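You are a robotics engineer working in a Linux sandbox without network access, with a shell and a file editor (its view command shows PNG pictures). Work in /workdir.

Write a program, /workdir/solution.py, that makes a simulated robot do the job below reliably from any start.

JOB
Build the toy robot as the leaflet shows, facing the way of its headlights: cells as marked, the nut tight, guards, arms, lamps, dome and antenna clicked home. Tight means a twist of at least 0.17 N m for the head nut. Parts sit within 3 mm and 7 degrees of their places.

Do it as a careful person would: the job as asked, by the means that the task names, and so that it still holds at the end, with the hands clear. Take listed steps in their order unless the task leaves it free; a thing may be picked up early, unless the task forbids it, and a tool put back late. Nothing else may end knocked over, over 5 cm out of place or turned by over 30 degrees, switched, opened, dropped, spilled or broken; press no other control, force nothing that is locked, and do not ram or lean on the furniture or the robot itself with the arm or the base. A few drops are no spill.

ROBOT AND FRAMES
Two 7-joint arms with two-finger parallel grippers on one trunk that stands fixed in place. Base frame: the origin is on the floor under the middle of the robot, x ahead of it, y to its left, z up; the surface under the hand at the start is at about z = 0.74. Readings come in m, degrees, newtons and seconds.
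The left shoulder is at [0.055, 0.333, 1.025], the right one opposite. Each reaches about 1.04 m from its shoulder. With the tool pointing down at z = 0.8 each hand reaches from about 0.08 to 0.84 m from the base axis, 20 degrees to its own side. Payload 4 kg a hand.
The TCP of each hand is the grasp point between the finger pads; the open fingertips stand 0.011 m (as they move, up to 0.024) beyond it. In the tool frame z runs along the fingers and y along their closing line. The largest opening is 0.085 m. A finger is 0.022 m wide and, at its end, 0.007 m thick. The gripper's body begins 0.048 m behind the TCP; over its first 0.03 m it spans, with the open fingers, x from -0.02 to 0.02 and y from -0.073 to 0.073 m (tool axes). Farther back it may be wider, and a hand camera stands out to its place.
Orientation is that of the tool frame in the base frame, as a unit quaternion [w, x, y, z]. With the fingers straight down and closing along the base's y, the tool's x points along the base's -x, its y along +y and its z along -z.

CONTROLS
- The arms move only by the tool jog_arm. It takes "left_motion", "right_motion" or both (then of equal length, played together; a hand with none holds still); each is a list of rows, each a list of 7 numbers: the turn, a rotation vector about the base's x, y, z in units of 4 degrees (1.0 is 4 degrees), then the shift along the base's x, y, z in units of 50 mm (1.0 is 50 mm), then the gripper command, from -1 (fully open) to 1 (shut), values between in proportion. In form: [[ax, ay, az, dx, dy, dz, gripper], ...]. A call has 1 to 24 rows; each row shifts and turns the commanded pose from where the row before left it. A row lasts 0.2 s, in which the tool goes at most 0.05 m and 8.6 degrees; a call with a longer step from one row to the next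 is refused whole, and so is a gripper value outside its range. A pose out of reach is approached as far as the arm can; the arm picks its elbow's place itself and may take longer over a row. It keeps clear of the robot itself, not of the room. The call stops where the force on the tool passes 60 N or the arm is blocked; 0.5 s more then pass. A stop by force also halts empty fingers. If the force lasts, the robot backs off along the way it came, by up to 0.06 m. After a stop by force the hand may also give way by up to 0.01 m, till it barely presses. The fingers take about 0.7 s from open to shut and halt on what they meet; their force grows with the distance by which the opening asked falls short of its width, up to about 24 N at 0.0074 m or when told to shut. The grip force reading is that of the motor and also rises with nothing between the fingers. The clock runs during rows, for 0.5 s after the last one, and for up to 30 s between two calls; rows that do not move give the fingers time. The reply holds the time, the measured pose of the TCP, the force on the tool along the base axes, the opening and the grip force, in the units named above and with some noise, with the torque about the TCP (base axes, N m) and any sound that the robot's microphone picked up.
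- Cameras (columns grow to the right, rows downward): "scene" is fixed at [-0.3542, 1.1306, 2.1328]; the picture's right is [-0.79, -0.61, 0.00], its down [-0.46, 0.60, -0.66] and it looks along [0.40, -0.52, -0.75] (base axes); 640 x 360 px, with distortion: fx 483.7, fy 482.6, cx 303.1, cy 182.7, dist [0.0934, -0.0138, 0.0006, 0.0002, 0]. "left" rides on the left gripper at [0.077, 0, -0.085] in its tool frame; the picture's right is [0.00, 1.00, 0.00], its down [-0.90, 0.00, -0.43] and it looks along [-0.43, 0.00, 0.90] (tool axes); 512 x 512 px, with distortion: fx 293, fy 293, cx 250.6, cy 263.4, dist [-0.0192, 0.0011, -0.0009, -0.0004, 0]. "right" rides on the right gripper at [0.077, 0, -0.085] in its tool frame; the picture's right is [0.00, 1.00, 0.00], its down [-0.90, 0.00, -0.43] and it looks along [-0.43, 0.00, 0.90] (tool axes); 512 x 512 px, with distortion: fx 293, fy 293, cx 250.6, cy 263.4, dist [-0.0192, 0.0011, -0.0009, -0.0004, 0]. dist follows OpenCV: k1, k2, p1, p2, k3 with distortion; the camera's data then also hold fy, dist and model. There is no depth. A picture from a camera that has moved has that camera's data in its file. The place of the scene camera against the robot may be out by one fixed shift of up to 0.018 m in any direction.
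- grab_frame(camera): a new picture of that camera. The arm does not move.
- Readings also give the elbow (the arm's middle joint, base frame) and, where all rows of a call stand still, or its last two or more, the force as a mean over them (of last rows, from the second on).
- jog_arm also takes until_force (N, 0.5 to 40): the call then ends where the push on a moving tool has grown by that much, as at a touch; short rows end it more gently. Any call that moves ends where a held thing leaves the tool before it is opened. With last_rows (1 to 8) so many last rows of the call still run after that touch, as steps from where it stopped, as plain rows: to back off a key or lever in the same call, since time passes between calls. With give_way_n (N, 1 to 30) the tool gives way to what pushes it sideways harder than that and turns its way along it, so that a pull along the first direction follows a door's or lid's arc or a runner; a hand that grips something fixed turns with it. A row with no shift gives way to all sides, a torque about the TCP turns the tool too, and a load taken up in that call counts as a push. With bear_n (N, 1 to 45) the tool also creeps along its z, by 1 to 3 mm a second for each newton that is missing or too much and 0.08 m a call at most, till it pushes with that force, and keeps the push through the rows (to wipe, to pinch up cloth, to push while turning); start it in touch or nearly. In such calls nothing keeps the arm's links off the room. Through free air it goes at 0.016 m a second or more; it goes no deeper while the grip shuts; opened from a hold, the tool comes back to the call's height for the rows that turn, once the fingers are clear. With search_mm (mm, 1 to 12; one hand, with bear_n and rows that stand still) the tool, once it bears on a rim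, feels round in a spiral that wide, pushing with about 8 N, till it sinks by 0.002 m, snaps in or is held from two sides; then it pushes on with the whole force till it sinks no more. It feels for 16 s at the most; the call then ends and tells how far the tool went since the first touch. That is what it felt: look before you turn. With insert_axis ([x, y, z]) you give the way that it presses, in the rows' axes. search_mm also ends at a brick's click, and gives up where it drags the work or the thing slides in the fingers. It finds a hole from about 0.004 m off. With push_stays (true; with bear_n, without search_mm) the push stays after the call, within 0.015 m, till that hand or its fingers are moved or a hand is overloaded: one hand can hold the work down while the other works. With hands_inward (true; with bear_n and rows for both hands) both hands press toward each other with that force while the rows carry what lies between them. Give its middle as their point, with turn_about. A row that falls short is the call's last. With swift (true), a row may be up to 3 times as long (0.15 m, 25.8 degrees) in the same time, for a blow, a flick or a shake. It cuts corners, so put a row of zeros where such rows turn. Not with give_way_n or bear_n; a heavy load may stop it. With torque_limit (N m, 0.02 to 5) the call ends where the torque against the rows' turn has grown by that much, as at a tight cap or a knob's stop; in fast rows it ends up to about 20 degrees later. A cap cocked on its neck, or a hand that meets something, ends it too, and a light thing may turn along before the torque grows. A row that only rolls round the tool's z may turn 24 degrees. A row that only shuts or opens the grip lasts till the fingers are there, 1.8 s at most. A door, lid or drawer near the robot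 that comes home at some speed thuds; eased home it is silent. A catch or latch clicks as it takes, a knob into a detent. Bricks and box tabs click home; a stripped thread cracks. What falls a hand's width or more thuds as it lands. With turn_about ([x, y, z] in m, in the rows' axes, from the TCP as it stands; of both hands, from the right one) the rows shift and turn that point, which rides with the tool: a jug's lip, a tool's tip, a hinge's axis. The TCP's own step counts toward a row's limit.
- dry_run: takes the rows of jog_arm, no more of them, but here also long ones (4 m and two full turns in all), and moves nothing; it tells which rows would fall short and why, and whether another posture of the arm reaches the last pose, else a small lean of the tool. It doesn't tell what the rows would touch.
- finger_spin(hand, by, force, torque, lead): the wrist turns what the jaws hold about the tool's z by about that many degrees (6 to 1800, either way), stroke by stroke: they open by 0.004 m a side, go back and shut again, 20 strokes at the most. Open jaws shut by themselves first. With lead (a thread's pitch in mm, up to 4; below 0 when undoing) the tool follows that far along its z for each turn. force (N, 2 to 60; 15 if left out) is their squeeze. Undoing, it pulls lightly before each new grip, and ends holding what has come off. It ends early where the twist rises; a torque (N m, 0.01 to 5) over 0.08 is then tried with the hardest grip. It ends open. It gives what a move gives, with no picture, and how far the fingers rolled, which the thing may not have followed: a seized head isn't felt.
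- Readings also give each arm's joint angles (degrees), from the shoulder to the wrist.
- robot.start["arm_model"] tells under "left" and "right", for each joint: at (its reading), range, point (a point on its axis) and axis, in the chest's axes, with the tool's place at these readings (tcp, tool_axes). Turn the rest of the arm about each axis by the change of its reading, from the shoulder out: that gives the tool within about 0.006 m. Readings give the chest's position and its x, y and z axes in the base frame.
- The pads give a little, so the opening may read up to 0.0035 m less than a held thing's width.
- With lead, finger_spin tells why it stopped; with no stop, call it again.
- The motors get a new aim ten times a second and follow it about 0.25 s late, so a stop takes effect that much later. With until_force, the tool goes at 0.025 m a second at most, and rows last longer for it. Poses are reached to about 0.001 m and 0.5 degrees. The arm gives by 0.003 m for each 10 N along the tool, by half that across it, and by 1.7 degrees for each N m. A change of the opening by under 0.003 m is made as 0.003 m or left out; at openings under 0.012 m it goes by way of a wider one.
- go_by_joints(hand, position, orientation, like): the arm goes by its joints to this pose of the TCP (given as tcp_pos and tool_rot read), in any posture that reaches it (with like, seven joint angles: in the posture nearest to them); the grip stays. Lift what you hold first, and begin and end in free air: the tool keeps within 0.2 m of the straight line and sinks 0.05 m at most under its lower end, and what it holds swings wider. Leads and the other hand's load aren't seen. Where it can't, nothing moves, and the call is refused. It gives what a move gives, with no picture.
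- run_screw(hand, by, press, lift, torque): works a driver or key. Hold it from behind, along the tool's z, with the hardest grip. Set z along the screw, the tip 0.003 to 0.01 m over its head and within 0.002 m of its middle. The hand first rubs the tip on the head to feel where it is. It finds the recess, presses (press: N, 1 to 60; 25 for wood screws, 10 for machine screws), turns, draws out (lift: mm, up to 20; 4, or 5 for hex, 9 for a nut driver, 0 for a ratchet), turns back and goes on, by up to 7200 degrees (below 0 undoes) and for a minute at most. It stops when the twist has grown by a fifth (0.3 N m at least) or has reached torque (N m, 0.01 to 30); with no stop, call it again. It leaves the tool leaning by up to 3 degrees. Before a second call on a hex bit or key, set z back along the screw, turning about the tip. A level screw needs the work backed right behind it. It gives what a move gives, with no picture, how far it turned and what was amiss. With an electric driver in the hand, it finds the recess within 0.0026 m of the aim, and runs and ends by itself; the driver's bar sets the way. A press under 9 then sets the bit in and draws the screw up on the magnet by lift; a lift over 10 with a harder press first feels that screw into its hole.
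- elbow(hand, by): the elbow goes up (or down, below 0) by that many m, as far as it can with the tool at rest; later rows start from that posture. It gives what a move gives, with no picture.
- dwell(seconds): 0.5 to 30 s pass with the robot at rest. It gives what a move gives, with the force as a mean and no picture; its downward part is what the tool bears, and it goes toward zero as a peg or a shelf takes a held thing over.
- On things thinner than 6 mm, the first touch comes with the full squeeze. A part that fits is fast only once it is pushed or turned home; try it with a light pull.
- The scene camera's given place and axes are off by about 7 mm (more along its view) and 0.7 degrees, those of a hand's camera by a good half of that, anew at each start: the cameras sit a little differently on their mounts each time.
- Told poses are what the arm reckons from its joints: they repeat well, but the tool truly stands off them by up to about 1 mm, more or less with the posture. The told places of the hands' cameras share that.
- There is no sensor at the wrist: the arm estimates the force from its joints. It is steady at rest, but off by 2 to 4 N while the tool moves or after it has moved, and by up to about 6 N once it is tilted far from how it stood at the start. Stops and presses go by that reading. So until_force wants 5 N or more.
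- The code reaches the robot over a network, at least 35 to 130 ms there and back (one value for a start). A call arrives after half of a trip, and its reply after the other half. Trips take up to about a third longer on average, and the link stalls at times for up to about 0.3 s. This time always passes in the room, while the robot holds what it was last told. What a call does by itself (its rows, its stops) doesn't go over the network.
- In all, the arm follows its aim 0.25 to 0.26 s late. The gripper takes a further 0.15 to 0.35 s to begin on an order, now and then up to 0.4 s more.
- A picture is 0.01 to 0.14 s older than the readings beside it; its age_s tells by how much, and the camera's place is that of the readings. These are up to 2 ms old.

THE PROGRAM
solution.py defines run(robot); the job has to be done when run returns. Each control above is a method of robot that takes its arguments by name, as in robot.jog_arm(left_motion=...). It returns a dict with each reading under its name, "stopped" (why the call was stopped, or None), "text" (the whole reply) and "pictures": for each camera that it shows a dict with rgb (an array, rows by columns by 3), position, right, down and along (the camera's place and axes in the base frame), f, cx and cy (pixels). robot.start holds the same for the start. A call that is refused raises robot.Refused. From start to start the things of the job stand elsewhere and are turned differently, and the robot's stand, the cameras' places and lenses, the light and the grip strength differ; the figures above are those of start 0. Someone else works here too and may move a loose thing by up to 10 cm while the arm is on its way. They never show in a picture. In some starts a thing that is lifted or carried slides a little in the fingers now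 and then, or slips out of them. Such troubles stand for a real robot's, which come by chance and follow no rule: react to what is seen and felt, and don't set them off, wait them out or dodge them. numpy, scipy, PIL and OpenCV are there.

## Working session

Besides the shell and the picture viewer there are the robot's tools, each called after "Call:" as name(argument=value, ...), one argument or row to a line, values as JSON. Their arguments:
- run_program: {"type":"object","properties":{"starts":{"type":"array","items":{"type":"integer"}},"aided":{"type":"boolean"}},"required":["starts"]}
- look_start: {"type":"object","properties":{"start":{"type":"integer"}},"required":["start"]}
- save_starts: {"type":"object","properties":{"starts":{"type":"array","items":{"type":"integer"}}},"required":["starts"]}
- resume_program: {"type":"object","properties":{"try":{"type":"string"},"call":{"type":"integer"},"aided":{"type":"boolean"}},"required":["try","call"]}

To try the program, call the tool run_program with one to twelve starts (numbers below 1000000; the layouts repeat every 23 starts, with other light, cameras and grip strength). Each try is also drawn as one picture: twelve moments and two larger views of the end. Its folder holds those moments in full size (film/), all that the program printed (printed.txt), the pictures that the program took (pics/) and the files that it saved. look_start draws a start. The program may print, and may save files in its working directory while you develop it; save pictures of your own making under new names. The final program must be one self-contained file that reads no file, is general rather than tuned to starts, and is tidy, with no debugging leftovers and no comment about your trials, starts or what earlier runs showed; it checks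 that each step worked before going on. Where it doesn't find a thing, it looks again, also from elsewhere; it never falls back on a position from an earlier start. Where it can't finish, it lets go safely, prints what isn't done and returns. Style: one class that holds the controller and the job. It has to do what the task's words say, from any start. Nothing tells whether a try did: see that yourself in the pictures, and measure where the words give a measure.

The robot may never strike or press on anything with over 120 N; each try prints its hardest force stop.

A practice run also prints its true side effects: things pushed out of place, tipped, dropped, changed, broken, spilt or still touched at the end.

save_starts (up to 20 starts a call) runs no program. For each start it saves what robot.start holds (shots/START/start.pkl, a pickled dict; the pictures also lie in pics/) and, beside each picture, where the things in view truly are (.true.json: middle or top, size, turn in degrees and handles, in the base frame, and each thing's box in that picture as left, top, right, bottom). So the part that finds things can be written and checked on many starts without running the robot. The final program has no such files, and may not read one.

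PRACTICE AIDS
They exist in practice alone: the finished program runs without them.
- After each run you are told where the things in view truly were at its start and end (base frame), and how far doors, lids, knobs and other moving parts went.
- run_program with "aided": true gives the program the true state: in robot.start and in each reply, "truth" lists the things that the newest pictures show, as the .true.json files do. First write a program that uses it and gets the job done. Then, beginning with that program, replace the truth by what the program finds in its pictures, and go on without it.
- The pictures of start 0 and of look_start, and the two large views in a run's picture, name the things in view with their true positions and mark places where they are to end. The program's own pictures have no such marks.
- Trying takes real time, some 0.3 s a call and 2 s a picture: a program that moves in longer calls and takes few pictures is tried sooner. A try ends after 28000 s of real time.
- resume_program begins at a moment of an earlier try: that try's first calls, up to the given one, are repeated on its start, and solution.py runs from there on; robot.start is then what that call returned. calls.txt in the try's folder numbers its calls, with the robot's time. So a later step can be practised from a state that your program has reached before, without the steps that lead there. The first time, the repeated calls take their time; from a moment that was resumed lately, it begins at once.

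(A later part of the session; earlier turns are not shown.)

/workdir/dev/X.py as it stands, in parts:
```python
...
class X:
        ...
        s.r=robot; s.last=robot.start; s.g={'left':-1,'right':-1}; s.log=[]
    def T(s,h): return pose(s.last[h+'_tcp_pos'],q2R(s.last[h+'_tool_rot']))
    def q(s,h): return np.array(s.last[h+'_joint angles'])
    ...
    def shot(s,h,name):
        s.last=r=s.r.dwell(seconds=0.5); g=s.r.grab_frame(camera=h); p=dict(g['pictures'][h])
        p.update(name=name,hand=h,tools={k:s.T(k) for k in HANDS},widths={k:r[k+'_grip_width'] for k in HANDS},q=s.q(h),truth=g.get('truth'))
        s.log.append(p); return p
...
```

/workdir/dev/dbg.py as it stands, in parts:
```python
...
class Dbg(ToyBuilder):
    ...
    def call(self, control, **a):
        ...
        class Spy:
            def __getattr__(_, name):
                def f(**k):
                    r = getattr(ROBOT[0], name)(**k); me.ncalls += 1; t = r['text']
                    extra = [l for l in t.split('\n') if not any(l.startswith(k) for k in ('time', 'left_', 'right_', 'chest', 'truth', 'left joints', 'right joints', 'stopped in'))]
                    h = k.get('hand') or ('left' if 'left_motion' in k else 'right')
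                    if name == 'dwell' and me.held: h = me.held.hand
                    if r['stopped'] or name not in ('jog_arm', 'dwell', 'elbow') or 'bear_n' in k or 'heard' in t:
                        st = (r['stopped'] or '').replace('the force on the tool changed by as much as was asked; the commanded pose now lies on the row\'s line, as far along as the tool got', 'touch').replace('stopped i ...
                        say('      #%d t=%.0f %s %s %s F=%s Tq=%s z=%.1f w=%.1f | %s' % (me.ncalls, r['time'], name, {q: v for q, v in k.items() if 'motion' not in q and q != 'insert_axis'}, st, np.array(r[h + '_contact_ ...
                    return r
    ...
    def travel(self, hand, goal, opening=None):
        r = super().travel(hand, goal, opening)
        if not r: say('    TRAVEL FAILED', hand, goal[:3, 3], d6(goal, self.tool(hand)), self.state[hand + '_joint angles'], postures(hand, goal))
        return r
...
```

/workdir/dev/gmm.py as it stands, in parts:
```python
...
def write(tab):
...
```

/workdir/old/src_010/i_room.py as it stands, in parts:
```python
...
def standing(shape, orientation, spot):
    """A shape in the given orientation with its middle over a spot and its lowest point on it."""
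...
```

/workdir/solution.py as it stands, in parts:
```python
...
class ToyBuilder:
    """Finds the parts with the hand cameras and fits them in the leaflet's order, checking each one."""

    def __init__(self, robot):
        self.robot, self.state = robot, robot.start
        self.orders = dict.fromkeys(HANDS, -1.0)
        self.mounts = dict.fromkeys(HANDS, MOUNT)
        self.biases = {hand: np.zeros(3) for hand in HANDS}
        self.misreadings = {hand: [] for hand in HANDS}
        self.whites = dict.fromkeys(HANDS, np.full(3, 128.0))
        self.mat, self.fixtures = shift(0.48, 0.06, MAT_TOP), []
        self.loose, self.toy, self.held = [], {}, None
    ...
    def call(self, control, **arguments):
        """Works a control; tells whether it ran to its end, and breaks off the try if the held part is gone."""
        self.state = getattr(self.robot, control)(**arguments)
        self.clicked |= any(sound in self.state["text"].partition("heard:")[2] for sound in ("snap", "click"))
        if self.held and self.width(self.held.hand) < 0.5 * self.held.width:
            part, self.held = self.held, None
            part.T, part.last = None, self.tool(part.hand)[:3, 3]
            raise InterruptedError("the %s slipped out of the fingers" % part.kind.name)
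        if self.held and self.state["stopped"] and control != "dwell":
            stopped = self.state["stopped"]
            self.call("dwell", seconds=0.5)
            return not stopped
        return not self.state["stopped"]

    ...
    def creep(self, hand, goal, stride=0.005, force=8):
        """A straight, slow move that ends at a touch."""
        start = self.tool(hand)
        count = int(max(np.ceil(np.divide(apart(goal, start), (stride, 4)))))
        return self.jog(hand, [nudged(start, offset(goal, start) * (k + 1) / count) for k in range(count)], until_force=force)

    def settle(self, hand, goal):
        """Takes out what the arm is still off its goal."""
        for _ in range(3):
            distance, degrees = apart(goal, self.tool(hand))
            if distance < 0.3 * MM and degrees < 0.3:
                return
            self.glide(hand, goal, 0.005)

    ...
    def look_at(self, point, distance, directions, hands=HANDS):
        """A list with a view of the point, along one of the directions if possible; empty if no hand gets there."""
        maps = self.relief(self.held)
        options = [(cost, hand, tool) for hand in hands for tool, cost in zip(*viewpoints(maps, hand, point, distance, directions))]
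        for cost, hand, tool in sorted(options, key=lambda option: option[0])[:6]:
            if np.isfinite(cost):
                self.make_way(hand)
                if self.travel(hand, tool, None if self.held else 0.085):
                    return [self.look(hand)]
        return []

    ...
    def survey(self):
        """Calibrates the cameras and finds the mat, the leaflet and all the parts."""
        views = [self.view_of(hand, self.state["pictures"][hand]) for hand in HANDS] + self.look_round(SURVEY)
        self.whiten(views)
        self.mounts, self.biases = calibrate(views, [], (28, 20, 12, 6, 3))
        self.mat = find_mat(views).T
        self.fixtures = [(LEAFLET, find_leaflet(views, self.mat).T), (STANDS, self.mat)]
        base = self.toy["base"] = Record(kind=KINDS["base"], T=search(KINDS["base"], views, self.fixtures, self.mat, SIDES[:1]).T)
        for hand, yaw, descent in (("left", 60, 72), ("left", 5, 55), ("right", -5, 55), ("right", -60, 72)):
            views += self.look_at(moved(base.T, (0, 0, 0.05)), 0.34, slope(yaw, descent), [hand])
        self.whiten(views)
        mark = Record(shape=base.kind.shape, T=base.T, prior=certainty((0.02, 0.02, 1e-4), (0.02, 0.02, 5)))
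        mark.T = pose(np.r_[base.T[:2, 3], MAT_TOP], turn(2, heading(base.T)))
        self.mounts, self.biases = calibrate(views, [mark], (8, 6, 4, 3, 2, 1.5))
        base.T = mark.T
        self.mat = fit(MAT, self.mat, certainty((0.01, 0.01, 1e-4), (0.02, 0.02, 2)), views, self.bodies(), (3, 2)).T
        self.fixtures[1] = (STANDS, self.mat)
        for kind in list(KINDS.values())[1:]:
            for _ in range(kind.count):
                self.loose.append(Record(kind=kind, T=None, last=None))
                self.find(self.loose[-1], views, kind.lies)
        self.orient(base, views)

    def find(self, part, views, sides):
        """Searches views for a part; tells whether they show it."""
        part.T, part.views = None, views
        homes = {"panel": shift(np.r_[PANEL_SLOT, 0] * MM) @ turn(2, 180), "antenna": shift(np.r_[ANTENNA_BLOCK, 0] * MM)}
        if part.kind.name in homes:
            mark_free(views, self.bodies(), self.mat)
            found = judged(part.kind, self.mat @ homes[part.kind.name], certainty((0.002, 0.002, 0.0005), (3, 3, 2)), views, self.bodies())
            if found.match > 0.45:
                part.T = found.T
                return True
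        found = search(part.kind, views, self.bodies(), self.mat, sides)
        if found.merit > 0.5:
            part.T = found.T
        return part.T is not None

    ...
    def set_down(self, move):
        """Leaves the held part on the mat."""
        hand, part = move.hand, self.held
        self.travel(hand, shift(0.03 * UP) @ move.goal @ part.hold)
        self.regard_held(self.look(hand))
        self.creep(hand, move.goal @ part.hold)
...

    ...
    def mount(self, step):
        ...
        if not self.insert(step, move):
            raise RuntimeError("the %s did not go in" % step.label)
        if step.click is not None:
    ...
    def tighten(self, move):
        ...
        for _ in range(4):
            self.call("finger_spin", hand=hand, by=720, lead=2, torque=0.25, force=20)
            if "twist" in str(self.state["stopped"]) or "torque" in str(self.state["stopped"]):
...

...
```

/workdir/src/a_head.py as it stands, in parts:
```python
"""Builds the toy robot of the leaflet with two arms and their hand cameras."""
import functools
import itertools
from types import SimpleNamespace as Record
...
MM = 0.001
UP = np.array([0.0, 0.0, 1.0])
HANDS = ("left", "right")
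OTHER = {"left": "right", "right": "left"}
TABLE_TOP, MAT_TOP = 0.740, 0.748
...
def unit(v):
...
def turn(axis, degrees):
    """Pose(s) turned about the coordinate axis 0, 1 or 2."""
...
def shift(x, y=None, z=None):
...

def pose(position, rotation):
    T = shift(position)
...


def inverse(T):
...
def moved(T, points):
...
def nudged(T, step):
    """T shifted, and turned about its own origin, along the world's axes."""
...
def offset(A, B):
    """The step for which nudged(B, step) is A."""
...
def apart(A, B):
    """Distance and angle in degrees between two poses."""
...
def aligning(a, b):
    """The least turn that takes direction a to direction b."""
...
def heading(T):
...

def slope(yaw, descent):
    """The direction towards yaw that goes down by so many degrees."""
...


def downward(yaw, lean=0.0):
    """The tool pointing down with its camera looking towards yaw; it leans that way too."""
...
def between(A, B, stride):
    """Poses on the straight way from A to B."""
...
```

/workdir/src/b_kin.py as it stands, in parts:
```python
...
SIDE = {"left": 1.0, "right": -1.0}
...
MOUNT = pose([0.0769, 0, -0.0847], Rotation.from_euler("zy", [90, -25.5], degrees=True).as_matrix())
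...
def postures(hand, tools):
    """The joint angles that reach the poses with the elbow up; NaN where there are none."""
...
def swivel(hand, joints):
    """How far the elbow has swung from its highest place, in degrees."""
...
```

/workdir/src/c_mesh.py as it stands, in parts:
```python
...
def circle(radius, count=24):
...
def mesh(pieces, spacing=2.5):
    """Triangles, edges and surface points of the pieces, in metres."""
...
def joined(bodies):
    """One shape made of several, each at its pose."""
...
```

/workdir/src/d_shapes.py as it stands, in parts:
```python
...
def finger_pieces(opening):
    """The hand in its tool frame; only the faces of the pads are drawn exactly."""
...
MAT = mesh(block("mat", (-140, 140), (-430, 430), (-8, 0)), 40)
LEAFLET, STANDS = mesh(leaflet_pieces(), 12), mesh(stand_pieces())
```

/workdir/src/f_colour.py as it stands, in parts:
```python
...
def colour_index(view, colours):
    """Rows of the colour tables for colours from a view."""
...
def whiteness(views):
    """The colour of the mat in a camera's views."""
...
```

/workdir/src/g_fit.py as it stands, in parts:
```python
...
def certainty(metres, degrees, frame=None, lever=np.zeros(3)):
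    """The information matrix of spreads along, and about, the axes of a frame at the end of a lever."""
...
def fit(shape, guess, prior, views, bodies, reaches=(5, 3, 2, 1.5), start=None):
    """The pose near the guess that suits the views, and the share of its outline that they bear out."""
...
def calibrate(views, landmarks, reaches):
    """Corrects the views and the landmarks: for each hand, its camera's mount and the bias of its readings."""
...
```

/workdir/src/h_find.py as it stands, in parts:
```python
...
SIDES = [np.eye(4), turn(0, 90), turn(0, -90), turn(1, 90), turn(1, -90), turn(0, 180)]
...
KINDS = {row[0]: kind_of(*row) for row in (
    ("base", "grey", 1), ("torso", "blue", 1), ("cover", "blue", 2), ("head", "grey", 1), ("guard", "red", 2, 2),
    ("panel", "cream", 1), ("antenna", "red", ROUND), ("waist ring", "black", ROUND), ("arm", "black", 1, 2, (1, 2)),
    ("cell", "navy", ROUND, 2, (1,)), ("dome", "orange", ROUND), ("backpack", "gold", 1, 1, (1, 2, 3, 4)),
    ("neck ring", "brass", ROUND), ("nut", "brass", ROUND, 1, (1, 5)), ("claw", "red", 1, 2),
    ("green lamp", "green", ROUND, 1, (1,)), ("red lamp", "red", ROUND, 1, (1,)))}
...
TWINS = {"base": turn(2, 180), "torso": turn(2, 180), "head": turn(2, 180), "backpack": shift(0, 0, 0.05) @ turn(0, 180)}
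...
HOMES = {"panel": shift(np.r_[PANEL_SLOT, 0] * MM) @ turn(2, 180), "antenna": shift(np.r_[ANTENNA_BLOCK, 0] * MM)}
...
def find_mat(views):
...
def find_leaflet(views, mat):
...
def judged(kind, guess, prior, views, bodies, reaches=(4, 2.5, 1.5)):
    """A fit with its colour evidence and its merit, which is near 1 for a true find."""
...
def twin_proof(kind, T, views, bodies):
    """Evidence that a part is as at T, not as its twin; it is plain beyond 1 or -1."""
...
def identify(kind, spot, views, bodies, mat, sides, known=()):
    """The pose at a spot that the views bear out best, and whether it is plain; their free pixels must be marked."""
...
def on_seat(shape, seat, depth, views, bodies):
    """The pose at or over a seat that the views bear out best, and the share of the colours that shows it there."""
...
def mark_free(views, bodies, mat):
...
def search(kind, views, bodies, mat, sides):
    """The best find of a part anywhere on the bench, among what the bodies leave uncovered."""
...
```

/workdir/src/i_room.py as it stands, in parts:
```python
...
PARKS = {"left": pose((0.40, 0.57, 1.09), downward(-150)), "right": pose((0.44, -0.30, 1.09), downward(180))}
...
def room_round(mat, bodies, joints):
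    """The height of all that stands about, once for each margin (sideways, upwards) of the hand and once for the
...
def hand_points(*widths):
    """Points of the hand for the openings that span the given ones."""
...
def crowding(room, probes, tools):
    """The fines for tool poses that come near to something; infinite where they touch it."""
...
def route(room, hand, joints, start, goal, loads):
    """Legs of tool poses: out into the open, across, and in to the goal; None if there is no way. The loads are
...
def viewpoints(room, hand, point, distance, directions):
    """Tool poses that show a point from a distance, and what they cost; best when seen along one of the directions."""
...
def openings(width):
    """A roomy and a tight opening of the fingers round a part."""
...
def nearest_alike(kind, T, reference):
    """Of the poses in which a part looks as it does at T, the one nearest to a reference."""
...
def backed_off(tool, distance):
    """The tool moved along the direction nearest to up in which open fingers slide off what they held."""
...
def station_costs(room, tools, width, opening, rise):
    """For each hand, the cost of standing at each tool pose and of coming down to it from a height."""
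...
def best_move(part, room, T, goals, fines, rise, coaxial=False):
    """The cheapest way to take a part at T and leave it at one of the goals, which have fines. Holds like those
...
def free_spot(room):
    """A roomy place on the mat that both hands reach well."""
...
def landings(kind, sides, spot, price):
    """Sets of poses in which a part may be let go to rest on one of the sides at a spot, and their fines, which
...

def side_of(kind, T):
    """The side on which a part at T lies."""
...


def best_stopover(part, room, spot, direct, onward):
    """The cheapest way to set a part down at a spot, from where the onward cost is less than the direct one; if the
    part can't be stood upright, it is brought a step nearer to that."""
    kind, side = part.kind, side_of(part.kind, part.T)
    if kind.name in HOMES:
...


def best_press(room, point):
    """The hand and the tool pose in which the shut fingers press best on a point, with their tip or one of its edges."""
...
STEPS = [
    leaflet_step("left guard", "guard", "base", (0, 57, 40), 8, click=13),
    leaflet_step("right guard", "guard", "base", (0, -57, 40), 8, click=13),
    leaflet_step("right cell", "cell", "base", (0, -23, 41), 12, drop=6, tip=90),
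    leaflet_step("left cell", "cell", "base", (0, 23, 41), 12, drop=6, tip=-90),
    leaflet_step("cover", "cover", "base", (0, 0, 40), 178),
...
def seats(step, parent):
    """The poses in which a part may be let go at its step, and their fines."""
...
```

```bash
cd /workdir; cat > src/j_job.py <<'E'


# ---------------------------------------------------------------- the controller and the job

SURVEY = [("left", (0.45, 0.52), 100), ("right", (0.45, -0.26), -90), ("right", (0.45, -0.02), -90), ("left", (0.45, 0.27), 90)]
SECOND_SURVEY = [("left", (0.36, 0.38), 180), ("left", (0.62, 0.38), -60), ("right", (0.36, -0.12), 180), ("right", (0.62, -0.14), 60)]
PECKS = np.array([(0, 0, 0), (0, 0, 0), (1, 0, 1), (-1, 0, -1), (0, 1, -1), (0, -1, 1), (1, 1, 0), (-1, -1, 0), (1, -1, 0),
                  (-1, 1, 0)]) * (0.9 * MM, 0.9 * MM, 0.015)
PUSHES = (24, 32, 40)
NUT_PITCH, NUT_TORQUE = 1.0, 0.25
TRIES = 12


@functools.lru_cache(8)
def finger_mesh(tenths):
    return mesh(finger_pieces(tenths * 0.1 * MM), 20)


class ToyBuilder:
    """Finds the parts with the hand cameras and fits them in the leaflet's order, checking each one.

    A setback raises RuntimeError; the step is then taken up again from what is seen."""

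    def __init__(self, robot):
        self.robot, self.state = robot, robot.start
        self.orders = dict.fromkeys(HANDS, -1.0)
        self.mounts = dict.fromkeys(HANDS, MOUNT)
        self.biases = {hand: np.zeros(3) for hand in HANDS}
        self.misreadings = {hand: [] for hand in HANDS}
        self.whites = dict.fromkeys(HANDS, np.full(3, 128.0))
        self.mat, self.fixtures = shift(0.48, 0.06, MAT_TOP), []
        self.parts = [Record(kind=kind, T=None, last=None, plain=False, shunned=[], views=[], clicked=False)
                      for kind in KINDS.values() for _ in range(kind.count)]
        self.toy, self.done = {"base": self.parts[0]}, set()
        self.held, self.clicked = None, False

    # ------------------------------------------------------------ moving

    def call(self, control, **arguments):
        """Works a control; tells whether it ran to its end."""
        self.state = getattr(self.robot, control)(**arguments)
        self.clicked |= any(sound in self.state["text"].partition("heard:")[2] for sound in ("snap", "click"))
        if self.held and self.width(self.held.hand) < 0.5 * self.held.width:
            part, self.held = self.held, None
            part.T, part.last = None, (self.tool(part.hand) @ inverse(part.hold))[:3, 3]
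            raise RuntimeError("the %s slipped out of the fingers" % part.kind.name)
        stopped = self.state["stopped"]
        if stopped and self.held and control != "dwell":
            self.call("dwell", seconds=0.5)
        return not stopped

    def reading(self, hand):
        w, *xyz = self.state[hand + "_tool_rot"]
        return pose(self.state[hand + "_tcp_pos"], Rotation.from_quat([*xyz, w]).as_matrix())

    def tool(self, hand):
        return shift(self.biases[hand] + np.mean(self.misreadings[hand], axis=0)) @ self.reading(hand)

    def joints(self, hand):
        return np.array(self.state[hand + "_joint angles"], float)

    def width(self, hand):
        return self.state[hand + "_grip_width"]

    def play(self, hand, steps, **options):
        """Plays steps (a shift and a rotation vector each) as rows; tells whether nothing stopped the hand."""
        rows = []
        for step in np.reshape(steps, (-1, 6)):
            count = 1 + int(max(np.linalg.norm(step[:3]) / 0.049, np.degrees(np.linalg.norm(step[3:])) / 8.5))
            rows += [[*np.degrees(step[3:]) / 4 / count, *step[:3] / 0.05 / count, self.orders[hand]]] * count
        return all(self.call("jog_arm", **{hand + "_motion": rows[k:k + 24]}, **options) for k in range(0, len(rows), 24))

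    def jog(self, hand, poses):
        return self.play(hand, list(map(offset, poses, [self.tool(hand), *poses])))

    def glide(self, hand, goal, stride=0.01):
        return self.jog(hand, between(self.tool(hand), goal, stride))

    def creep(self, hand, goal, stride=0.005, force=8):
        """A straight, slow move that ends at a touch."""
        count = 1 + int(max(np.divide(apart(goal, self.tool(hand)), (stride, 4))))
        return self.play(hand, [offset(goal, self.tool(hand)) / count] * count, until_force=force)

    def settle(self, hand, goal):
        """Takes out what the arm is still off its goal."""
        for _ in range(3):
            if np.any(np.greater(apart(goal, self.tool(hand)), (0.3 * MM, 0.3))):
                self.glide(hand, goal, 0.005)

    def push(self, hand, force, wobble=0.0):
        """Bears down on what is under the hand, circling a little if that brings no click."""
        self.play(hand, np.zeros((10, 6)), bear_n=force, insert_axis=[0, 0, -1])
        if wobble and not self.clicked:
            ring = np.r_[np.zeros((1, 2)), circle(wobble, 8), np.zeros((1, 2))]
            self.play(hand, np.c_[np.diff(ring, axis=0), np.zeros((9, 4))], bear_n=force, insert_axis=[0, 0, -1])

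    def order(self, hand, opening):
        self.orders[hand] = float(np.clip(1 - 2 * opening / 0.085, -1, 1))

    def grip(self, hand, opening):
        self.order(hand, opening)
        self.play(hand, np.zeros(6))

    def raise_elbow(self, hand):
        if abs(swivel(hand, self.joints(hand))) > 12:
            self.call("elbow", hand=hand, by=0.3)

    def travel(self, hand, goal, opening=None):
        """Goes to a pose in free air, round what stands between; tells whether it got there."""
        self.raise_elbow(hand)
        widths = self.width(hand), self.width(hand) if opening is None else opening
        loads = [hand_points(widths[0]), hand_points(*widths), hand_points(widths[1])]
        if self.held:
            loads = [np.r_[points, moved(inverse(self.held.hold), self.held.kind.shape.cloud[::7])] for points in loads]
        legs = route(self.room(self.held, parked=False), hand, self.joints(hand), self.tool(hand), goal, loads)
        for k, leg in enumerate(legs or ()):
            if k == 1 and opening is not None:
                self.order(hand, opening)
            if k > 1:
                self.raise_elbow(hand)
            if apart(leg[-1], self.tool(hand))[0] > 0.5 * MM or len(leg) > 1 or k == 1:
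                if not self.jog(hand, leg) or apart(leg[-1], self.tool(hand))[0] > 0.02:
                    return False
        return bool(legs) and np.all(np.less(apart(goal, self.tool(hand)), (8 * MM, 5)))

    def park(self, hand):
        for _ in range(2):
            if apart(self.tool(hand), PARKS[hand])[0] > 0.01:
                self.travel(hand, PARKS[hand], 0.085)

    def reach(self, hand, goal, opening=None):
        """Parks the other hand and takes this one to a pose."""
        self.park(OTHER[hand])
        if not self.travel(hand, goal, opening):
            raise RuntimeError("the %s hand found no way" % hand)

    # ------------------------------------------------------------ seeing

    def bodies(self, *but):
        return self.fixtures + [(p.kind.shape, p.T) for p in self.parts if p.T is not None and not any(p is other for other in but)]

    def loose(self, kind):
        return [p for p in self.parts if p.kind is kind and not any(p is other for other in self.toy.values())]

    def room(self, *but, parked=True):
        joints = {hand: postures(hand, PARKS[hand]) if parked else self.joints(hand) for hand in HANDS}
        return room_round(self.mat, [(STANDS, self.mat)] + self.bodies(*but), joints)

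    def view_of(self, hand, picture):
        matrix = np.array([[picture["f"], 0, picture["cx"]], [0, picture["fy"], picture["cy"]], [0, 0, 1]])
        warp = cv2.initUndistortRectifyMap(matrix, np.array(picture["dist"]), None, matrix, picture["rgb"].shape[1::-1], cv2.CV_32FC1)
        axes = Rotation.from_matrix(np.transpose([picture[k] for k in ("right", "down", "along")])).as_matrix()
        told = pose(picture["position"], axes) @ inverse(MOUNT)
        self.misreadings[hand].append(told[:3, 3] - self.reading(hand)[:3, 3])
        tool = shift(self.biases[hand]) @ told
        view = Record(image=cv2.remap(picture["rgb"], *warp, cv2.INTER_CUBIC, borderMode=cv2.BORDER_REPLICATE),
                      focal=matrix.diagonal()[:2], centre=matrix[:2, 2], hand=hand, told=told, tool=tool,
                      camera=tool @ self.mounts[hand], fingers=finger_mesh(round(self.width(hand) / MM * 10)),
                      white=self.whites[hand], slack=0.4 * MM)
        view.tones = colour_index(view, view.image).astype(np.int32)
        return view

    def look(self, hand):
        self.call("dwell", seconds=0.5)
        return self.view_of(hand, self.robot.grab_frame(camera=hand)["pictures"][hand])

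    def look_at(self, point, distance, directions, hands=HANDS):
        """A list with a view of the point, along one of the directions if possible; empty if no hand gets there."""
        room = self.room()
        options = [(cost + 0.5 * (apart(self.tool(OTHER[hand]), PARKS[OTHER[hand]])[0] > 0.01), hand, tool)
                   for hand in hands for tool, cost in zip(*viewpoints(room, hand, point, distance, directions))]
        for cost, hand, tool in sorted(options, key=lambda option: option[0])[:4]:
            if np.isfinite(cost):
                self.park(OTHER[hand])
                if self.travel(hand, tool, 0.085):
                    return [self.look(hand)]
        return []

    def look_round(self, places):
        """Views of the bench from above."""
        views = []
        for hand, (x, y), yaw in places:
            if abs(y - self.tool(OTHER[hand])[1, 3]) < 0.35:
                self.park(OTHER[hand])
            if self.travel(hand, pose((x, y, 1.06), downward(yaw)), None if self.held else 0.085):
                views.append(self.look(hand))
        return views

    def whiten(self, views):
        for hand in HANDS:
            self.whites[hand] = whiteness([view for view in views if view.hand == hand])
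        for view in views:
            view.white = self.whites[view.hand]
            view.tones = colour_index(view, view.image).astype(np.int32)

    def survey(self):
        """Calibrates the cameras and finds the mat, the leaflet and all the parts."""
        views = [self.view_of(hand, self.state["pictures"][hand]) for hand in HANDS] + self.look_round(SURVEY)
        self.whiten(views)
        self.mounts, self.biases = calibrate(views, [], (28, 20, 12, 6, 3))
        self.mat = find_mat(views).T
        self.fixtures = [(LEAFLET, find_leaflet(views, self.mat).T), (STANDS, self.mat)]
        base = self.toy["base"]
        if not self.find(base, views, SIDES[:1]) and not self.find(base, views + self.look_round(SECOND_SURVEY), SIDES[:1]):
            raise RuntimeError("the base was not found")
        for hand, yaw, descent in (("left", 60, 72), ("left", 5, 55), ("right", -5, 55), ("right", -60, 72)):
            views += self.look_at(moved(base.T, (0, 0, 0.05)), 0.34, slope(yaw, descent), [hand])
        self.whiten(views)
        mark = Record(shape=base.kind.shape, T=levelled(base.T), prior=certainty((0.02, 0.02, 1e-4), (0.02, 0.02, 5)))
        self.mounts, self.biases = calibrate(views, [mark], (8, 6, 4, 3, 2, 1.5))
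        base.T, base.views = mark.T, views
        self.mat = fit(MAT, self.mat, certainty((0.01, 0.01, 1e-4), (0.02, 0.02, 2)), views, self.bodies(), (3, 2)).T
        self.fixtures[1] = (STANDS, self.mat)
        missing = [part for part in self.parts[1:] if not self.find(part, views, part.kind.lies)]
        if missing:
            views = views + self.look_round(SECOND_SURVEY)
        for part in missing:
            self.find(part, views, SIDES)
        base.plain = twin_proof(base.kind, base.T, views, self.bodies(base)) > 2
        self.study(base)

    def find(self, part, views, sides):
        """Searches views for a part; tells whether they show it."""
        kind, others = part.kind, self.bodies(part)
        found = Record(match=0)
        if kind.name in HOMES:
            mark_free(views, others, self.mat)
            found = judged(kind, self.mat @ HOMES[kind.name], certainty((0.002, 0.002, 0.0005), (3, 3, 2)), views, others)
            found.merit, found.plain = 1, True
        if found.match < 0.45:
            found = search(kind, views, others, self.mat, sides)
        part.T, part.plain, part.views = found.T if found.merit > 0.5 else None, found.plain, views
        return part.T is not None

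    def recover(self, part):
        """Looks for a lost part: round the place where it was last, all over the bench, then behind the toy."""
        near = lambda point, yaws: sum((self.look_at(np.r_[point[:2], MAT_TOP], 0.33, slope(yaw, 66)) for yaw in yaws), [])
        views, foot = [], self.toy["base"].T[:3, 3]
        for more in (lambda: [] if part.last is None else near(part.last, (-70, 70)), lambda: self.look_round(SURVEY),
                     lambda: self.look_round(SECOND_SURVEY), lambda: near(foot + (0.09, 0, 0), (-110, 110))):
            views = views + more()
            if views and self.find(part, views, SIDES):
                return
        raise RuntimeError("the %s was not found" % part.kind.name)

    def inspect(self, part, view):
        """Refines a loose part's pose with a close view."""
        kind, others = part.kind, self.bodies(part)
        middle = moved(part.T, kind.shape.middle)
        distance = lambda old: np.linalg.norm(old.camera[:3, 3] - middle)
        views = [view] + sorted(part.views, key=distance)[:5]
        for old in views[1:]:
            old.slack = 1.5 * MM
        mark_free(views, others, self.mat)
        if kind.name in HOMES and part.T[2, 2] > 0.98:
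            found = judged(kind, part.T, certainty((0.002, 0.002, 0.0007), (3, 3, 2)), views, others, (7, 4, 2.5, 1.5))
            found.plain = True
        else:
            sides = kind.lies if any(side_of(part.T) is side for side in kind.lies) else SIDES
            found = identify(kind, middle, views, others, self.mat, sides, [part.T])
        if fit(kind.shape, found.T, found.information, [view], others, (2,)).match < 0.4:
            part.T, part.last = None, middle
            raise RuntimeError("the %s is not where it was" % kind.name)
        part.T, part.plain, part.views = nearest_alike(kind, found.T, part.T), found.plain, views

    def study(self, part):
        """Looks at a loose part from more sides until it is plain which way it lies."""
        shape = part.kind.shape
        axis = part.T[:3, 0 if abs(part.T[2, 2]) > 0.7 else 2]
        for turns in (0, 90, 45) if part.kind.name in TWINS else (90, 0):
            if not part.plain:
                sights = [slope(np.degrees(np.arctan2(axis[1], axis[0])) + turns + back, 50) for back in (0, 180)]
                for view in self.look_at(moved(part.T, shape.middle), 0.2 + shape.radius, sights):
                    self.inspect(part, view)

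    def track(self, view, parent):
        """Brings the toy's pose, and that of one of its parts, into line with a view."""
        base, parts = self.toy["base"], list(self.toy.values())
        whole = joined([(p.kind.shape, inverse(base.T) @ p.T) for p in parts])
        others, view.slack = self.bodies(*parts), 0.05 * MM
        found = fit(whole, levelled(base.T), certainty((0.002, 0.002, 0.0007), (0.15, 0.15, 0.5)), [view], others, (6, 3, 2, 1.5))
        if found.match < 0.45:
            starts = [nudged(base.T, np.r_[xy, 0, 0, 0, yaw]) for xy in circle(4 * MM, 4) for yaw in (-0.04, 0.04)]
            found = max([found] + [fit(whole, levelled(base.T), certainty((0.006, 0.006, 0.0007), (0.15, 0.15, 4)), [view], others,
                                       (10, 6, 3, 2, 1.5), start) for start in starts], key=lambda found: found.match)
        lost = found.match < 0.25 and found.seen > 40
        if lost:
            self.glide(view.hand, shift(max(1.12 - view.tool[2, 3], 0) * UP) @ self.tool(view.hand))
            found = search(Record(**{**vars(base.kind), "shape": whole}), self.look_round(SURVEY), others, self.mat, SIDES[:1])
        if not lost or found.merit > 0.5:
            change = found.T @ inverse(base.T)
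            for part in parts:
                part.T = change @ part.T
        if lost:
            raise RuntimeError("the toy is not where it was")
        if parent is not base:
            found = fit(parent.kind.shape, parent.T, certainty(0.0005, (0.4, 0.4, 1.5)), [view], self.bodies(parent), (3, 2, 1.5))
            if found.match > 0.3:
                parent.T = found.T

    def regard_held(self, view, doubt=False):
        """Measures how the part sits in the fingers; in doubt, it may have slid or swung far."""
        part, others, view.slack = self.held, self.bodies(self.held), 0.05 * MM
        guess = view.tool @ inverse(part.hold)
        prior = lambda slid, swung: certainty((slid, 0.00025, slid), (1, swung, 1), view.tool, view.tool[:3, 3] - guess[:3, 3])
        found = fit(part.kind.shape, guess, prior(0.0012, 3), [view], others, (8, 4, 2.5, 1.5))
        if doubt or found.match < 0.62:
            slides = [turn(1, a) for a in (-20, -10, -5, 5, 10, 20)] + [shift(x * MM, 0, z * MM) for x, z in ((4, 0), (-4, 0), (0, 4), (0, 9))]
            fits = [fit(part.kind.shape, guess, prior(0.004, 10), [view], others, (8, 4, 2.5, 1.5), view.tool @ slide @ inverse(part.hold))
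                    for slide in slides]
            found = max([found] + [other for other in fits if other.match > found.match + 0.05], key=lambda found: found.match)
        if found.match < 0.25:
            part.T = guess
            raise RuntimeError("the %s is not seen in the fingers" % part.kind.name)
        part.T, part.hold = found.T, inverse(found.T) @ view.tool

    def check(self, step, part, views):
        """Measures a part that was let go on the toy; tells whether it sits in its seat, or None if it is not there."""
        parent = self.toy[step.parent]
        for yaw in (None, 50, -50):
            if yaw is not None:
                seat = parent.T @ step.seat
                inward = self.toy["base"].T[:3, 3] - seat[:3, 3]
                inward = np.degrees(np.arctan2(inward[1], inward[0])) if np.linalg.norm(inward[:2]) > 0.01 else 0
                views = views + self.look_at(moved(seat, step.kind.shape.middle), 0.23, slope(inward + yaw, 45))
            if views:
                self.track(views[-1], parent)
                seat = nearest_alike(step.kind, parent.T @ step.seat, part.T)
                found = on_seat(step.kind.shape, seat, step.depth, views, self.bodies(part))
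                there = found.match > 0.35 and found.share > 0.6
                seated = there and np.all(np.less(apart(found.T, seat), (2.5 * MM, 5)))
                if seated and found.evidence > 40:
                    break
        if not views or not there:
            return None
        part.T = fit(step.kind.shape, seat, certainty(0.0006, (0.5, 0.5, 2)), views, self.bodies(part), (3, 2, 1.5)).T if seated else found.T
        return bool(seated)

    # ------------------------------------------------------------ handling

    def grasp(self, part, move):
        """Goes down on a part and shuts the fingers on it."""
        hand, tool = move.hand, part.T @ move.hold
        self.glide(hand, backed_off(tool, 0.045))
        self.creep(hand, tool)
        if apart(self.tool(hand), tool)[0] < 2.5 * MM:
            self.settle(hand, tool)
            self.grip(hand, 0)
            if -4 * MM < self.width(hand) - move.width < 3 * MM:
                part.hold, part.hand, part.width, part.clicked = move.hold, hand, self.width(hand), False
                self.held, self.clicked = part, False
                return
            self.grip(hand, move.opening)
        self.glide(hand, backed_off(self.tool(hand), 0.055))
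        part.views = []
        raise RuntimeError("the fingers missed the %s" % part.kind.name)

    def take(self, part, move):
        """Picks a loose part up as planned."""
        hand, tool = move.hand, move.start @ move.hold
        part.T = move.start
        part.shunned.append((hand, tool))
        self.reach(hand, backed_off(tool, 0.055), move.opening)
        was_plain = part.plain
        self.inspect(part, self.look(hand))
        if np.any(np.greater(apart(part.T, move.start), (5 * MM, 7))) or was_plain > part.plain:
            part.shunned.pop()
            raise RuntimeError("the %s lies otherwise than planned" % part.kind.name)
        self.grasp(part, move)
        part.home = part.T
        self.glide(hand, shift(0.025 * UP) @ self.tool(hand), 0.006)

    def let_go(self):
        part, self.held = self.held, None
        part.T = self.tool(part.hand) @ inverse(part.hold)
        self.grip(part.hand, openings(part.width + 0.3 * MM)[1])
        self.glide(part.hand, backed_off(self.tool(part.hand), 0.045), 0.008)

    def set_down(self, goal):
        """Leaves the held part on the mat."""
        part, hand, shape = self.held, self.held.hand, self.held.kind.shape
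        self.reach(hand, shift(0.03 * UP) @ goal @ part.hold)
        with contextlib.suppress(RuntimeError):
            self.regard_held(self.look(hand))
        self.settle(hand, shift(0.02 * UP) @ goal @ part.hold)
        self.creep(hand, goal @ part.hold)
        self.let_go()
        upright = aligning(goal[:3, :3] @ side_of(goal)[2, :3], UP) @ goal
        part.T, part.views = standing(shape, upright, np.r_[moved(goal, shape.middle)[:2], MAT_TOP]), []
        self.inspect(part, self.look(hand))

    def put_aside(self):
        """Frees the hand: its part goes back into its stand, or onto a free place of the mat."""
        part, room = self.held, self.room(self.held)
        if part.kind.name in HOMES:
            return self.set_down(part.home)
        for goals, fines in landings(part.kind, SIDES, free_spot(room), lambda rest: 0.0):
            costs = station_costs(room, goals @ part.hold, part.width, openings(part.width)[1], 0.03)[HANDS.index(part.hand)] + fines
            if np.isfinite(costs.min()):
                return self.set_down(goals[np.argmin(costs)])
        return self.set_down(part.home)

    def best_fitting(self, step, part, room, T):
        return best_move(part, room, T, *seats(step, self.toy[step.parent].T), step.depth + 0.03, step.label == "nut")

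    def fetch(self, step):
        """Takes a part for a step, by way of the mat if it can't go on the toy as it lies; gives the move."""
        for _ in range(4):
            plans = []
            for part in self.loose(step.kind):
                if part.T is None:
                    self.recover(part)
                self.study(part)
                plans.append((self.best_fitting(step, part, self.room(part), part.T), part))
            move, part = min(plans, key=lambda plan: plan[0].cost)
            detour, room = Record(cost=np.inf), self.room(part)
            if move.cost > 6.5:
                detour = best_stopover(part, room, free_spot(self.room()), move.cost, lambda T: self.best_fitting(step, part, room, T).cost)
            if np.isfinite(detour.cost):
                self.take(part, detour)
                part.shunned = []
                self.set_down(detour.goal)
            elif np.isfinite(move.cost):
                self.take(part, move)
                return move
            else:
                break
        raise RuntimeError("no hand can fit the %s as it lies" % step.label)

    def over(self, step, height, peck=(0, 0, 0)):
        """The tool pose that has the held part at a height over its seat, a peck (x, y, yaw) aside."""
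        parent = self.toy[step.parent].T
        return nudged(parent @ self.held.seat, np.r_[parent[:3, :3] @ (*peck[:2], height), 0, 0, peck[2]]) @ self.held.hold

    def height(self, step):
        """How high the held part is over its seat."""
        return ((self.tool(self.held.hand) - self.over(step, 0)) @ inverse(self.held.hold))[2, 3]

    def aim_at(self, step, goal):
        """Notes in which of its alike poses, and from how high, the held part is to go into its seat."""
        parent = self.toy[step.parent].T
        self.held.seat = nearest_alike(step.kind, step.seat, inverse(parent) @ goal)
        self.held.drop = step.drops[np.argmin(np.abs(step.drops - (goal - parent @ step.seat)[2, 3]))]

    def align(self, step, doubt=False):
        """Measures the held part and the toy in one picture, and makes sure that the hand still has room at the seat."""
        part, view = self.held, self.look(self.held.hand)
        self.regard_held(view, doubt)
        self.track(view, self.toy[step.parent])
        tool = self.over(step, part.drop + 2 * MM)
        if np.any(np.greater(apart(part.hold, part.planned), (3 * MM, 4))):
            if np.isinf(crowding(self.room(part), [(hand_points(part.width), (np.inf,))], tool[None])[0]):
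                raise RuntimeError("the %s has shifted too far in the fingers" % part.kind.name)

    def lower(self, step, peck):
        """Lowers the held part till it is in its seat or meets something."""
        hand, drop = self.held.hand, self.held.drop
        floor = drop or -1.5 * MM
        probe = 3.5 * MM if step.gate else 6 * MM
        entered = max(min(self.height(step) - 2 * MM, step.depth) - probe, floor)
        for target, stride, force in ((entered, 0.002, 6), (drop + 4 * MM, 0.005, 12), (floor, 0.002, 8)):
            if target < self.height(step) and not self.creep(hand, self.over(step, target, peck), stride, force):
                if self.height(step) > target + 1.5 * MM:
                    return
            if step.gate and target is entered:
                self.align(step, doubt=True)
                if self.height(step) > step.depth - probe / 2:
                    return

    def insert(self, step, move):
        """Brings the held part over its seat and lowers it in, feeling round for the way if it meets a rim."""
        part, hand = self.held, self.held.hand
        part.planned = move.hold
        self.aim_at(step, move.goal)
        self.reach(hand, self.over(step, step.depth + (0.05 if step.gate else 0.03), (0, 2 * step.gate, 0)))
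        self.align(step)
        if step.gate:
            self.glide(hand, self.over(step, step.depth + 5 * MM, (0, step.gate, 0)))
        height, slack = step.depth, step.depth + MM if step.label == "nut" else 4.5 * MM if step.click else 2.5 * MM
        try:
            for peck in PECKS:
                self.settle(hand, self.over(step, height + 3 * MM))
                self.align(step)
                self.settle(hand, self.over(step, height + 2 * MM, peck))
                self.lower(step, peck)
                if self.height(step) < part.drop + slack:
                    return
                height = self.height(step) if self.height(step) < step.depth - 8 * MM else step.depth
            raise RuntimeError("the %s did not go in" % step.label)
        except RuntimeError:
            if self.held:
                self.withdraw(step)
            raise

    def withdraw(self, step):
        """Draws the held part off its seat."""
        rise = step.depth + 5 * MM - self.height(step)
        if rise > 0:
            self.glide(self.held.hand, shift(rise * UP) @ self.tool(self.held.hand), 0.006)
            aside = self.toy[step.parent].T[:3, 1] * step.gate
            self.glide(self.held.hand, shift(aside + 5 * MM * UP) @ self.tool(self.held.hand))

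    def tighten(self):
        """Starts the held nut on its thread and spins it till it is tight."""
        part, hand = self.held, self.held.hand
        strokes = int(np.clip((160 - SIDE[hand] * self.joints(hand)[6]) / 8, 1, 24))
        self.play(hand, [(0, 0, 0, 0, 0, -np.radians(8))] * strokes, bear_n=5, insert_axis=[0, 0, -1], torque_limit=0.15)
        self.held = None
        for _ in range(6):
            self.call("finger_spin", hand=hand, by=720, lead=NUT_PITCH, torque=NUT_TORQUE, force=20)
            part.clicked = "torque asked" in str(self.state["stopped"])
            if part.clicked or self.width(hand) < 0.8 * part.width:
                break
        self.held = part

    def press(self, step, part, force):
        """Presses on a part with the shut fingers; gives a list with a view of it."""
        top = moved(nearest_alike(step.kind, self.toy[step.parent].T @ step.seat, part.T), step.click * UP)
        before, part.T = part.T, shift(top - moved(part.T, step.click * UP)) @ part.T
        plan, part.T = best_press(self.room(), top), before
        if np.isinf(plan.cost):
            return []
        self.reach(plan.hand, shift(0.04 * UP) @ plan.tool, 0.0)
        self.track(self.look(plan.hand), self.toy[step.parent])
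        tool = shift(moved(self.toy[step.parent].T @ step.seat, step.click * UP) - top) @ plan.tool
        self.settle(plan.hand, shift(0.02 * UP) @ tool)
        self.creep(plan.hand, shift(-2 * MM * UP) @ tool, 0.003)
        self.clicked = False
        for push in PUSHES[PUSHES.index(force):]:
            if not self.clicked and self.tool(plan.hand)[2, 3] > tool[2, 3] - 4 * MM:
                self.push(plan.hand, push, 0.7 * MM)
        part.clicked = self.clicked
        self.glide(plan.hand, shift(0.04 * UP) @ tool)
        return [self.look(plan.hand)]

    def retake(self, step, part):
        """Takes a part that sits askew off the toy again; gives the move that puts it back."""
        move = self.best_fitting(step, part, self.room(part), part.T)
        if np.isinf(move.cost):
            raise RuntimeError("no hand can take the %s again" % step.label)
        part.T = move.start
        self.reach(move.hand, backed_off(move.start @ move.hold, 0.055), move.opening)
        self.grasp(part, move)
        del self.toy[step.label]
        if step.label == "nut":
            self.held = None
            self.call("finger_spin", hand=move.hand, by=-1800, lead=-NUT_PITCH, force=25)
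            self.grip(move.hand, 0)
            self.held = part
        self.aim_at(step, move.goal)
        self.withdraw(step)
        return move

    def place(self, step, move):
        """Fits the held part and lets go of it; gives a list with a view of it."""
        part = self.held
        self.insert(step, move)
        if step.label == "nut":
            self.tighten()
        elif step.click and not step.gate:
            for k, force in enumerate(PUSHES[:2]):
                if not self.clicked:
                    self.push(part.hand, force, 0.7 * MM * k)
        part.clicked |= self.clicked
        self.toy[step.label] = part
        self.let_go()
        return [self.look(part.hand)]

    def mount(self, step):
        """One go at a step, from whatever the last one left."""
        if self.held:
            self.put_aside()
        seat, views = self.toy[step.parent].T @ step.seat, []
        for part in self.loose(step.kind):
            if part.T is None and part.last is not None and np.linalg.norm((part.last - seat[:3, 3])[:2]) < 0.01:
                self.toy[step.label], part.T = part, seat
        if step.label not in self.toy:
            views = self.place(step, self.fetch(step))
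        part = self.toy[step.label]
        for force in PUSHES + (None,):
            seated = self.check(step, part, views)
            if seated is None:
                del self.toy[step.label]
                part.T, part.last = None, seat[:3, 3] + 0.011 * unit(np.r_[(seat - self.toy["base"].T)[:2, 3] + MM, 0])
                raise RuntimeError("the %s is not on the toy" % step.label)
            if seated and (part.clicked or not step.click and step.label != "nut"):
                return
            if not step.click or part.clicked or force is None:
                break
            views = self.press(step, part, force)
        if not (step.click and part.clicked):
            self.place(step, self.retake(step, part))
            raise RuntimeError("the %s was fitted again" % step.label)

    def persist(self, step):
        """Works at a step till it is done; tells whether it is."""
        for _ in range(TRIES):
            try:
                self.mount(step)
                return True
            except (RuntimeError, self.robot.Refused) as setback:
                print("%s: %s" % (step.label, setback))
        return False

    def clear_away(self):
        """Sets down what is held and takes both hands away from the toy."""
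        for _ in range(3):
            if self.held:
                with contextlib.suppress(RuntimeError, self.robot.Refused):
                    self.put_aside()
        for hand in HANDS:
            if not (self.held and self.held.hand == hand):
                self.park(hand)

    def build(self):
        """Does the job; gives the labels of the steps that are not done."""
        try:
            self.survey()
        except RuntimeError as setback:
            print(setback)
        remaining = list(STEPS)
        while remaining and self.toy["base"].T is not None and self.persist(remaining[0]):
            del remaining[0]
        self.clear_away()
        return [step.label for step in remaining]


def run(robot):
    remaining = ToyBuilder(robot).build()
    print("Not done: " + ", ".join(remaining) if remaining else "The toy robot is built.")
E
python - <<'E'
p='/workdir/src/a_head.py'; s=open(p).read()
s=s.replace("import functools\n","import contextlib\nimport functools\n")
s=s.replace('''def slope(yaw''','''def levelled(T):
    """The pose that stands upright on the mat where T is."""
    return pose(np.r_[T[:2, 3], MAT_TOP], turn(2, heading(T)))


def slope(yaw''')
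open(p,'w').write(s)
p='/workdir/src/i_room.py'; s=open(p).read()
s=s.replace("def side_of(kind, T):","def side_of(T):").replace("side_of(part.kind, part.T)","side_of(part.T)")
open(p,'w').write(s)
E
cat dev/S.py; cat dev/py
```

```text
import sys,glob,os; sys.path.insert(0,'/workdir/dev')
os.environ.setdefault('OPENBLAS_NUM_THREADS','1')
import linecache
_src=''.join(open(_f).read() for _f in sorted(glob.glob('/workdir/src/*.py')))
linecache.cache['SRC']=(len(_src),None,_src.splitlines(True),'SRC')
exec(compile(_src,'SRC','exec'))
cv2.setNumThreads(1)
np.set_printoptions(precision=4,suppress=True,linewidth=160)
#!/bin/bash
cd /workdir/dev; PYTHONPATH=/workdir/dev:$PYTHONPATH exec python "$@"
```

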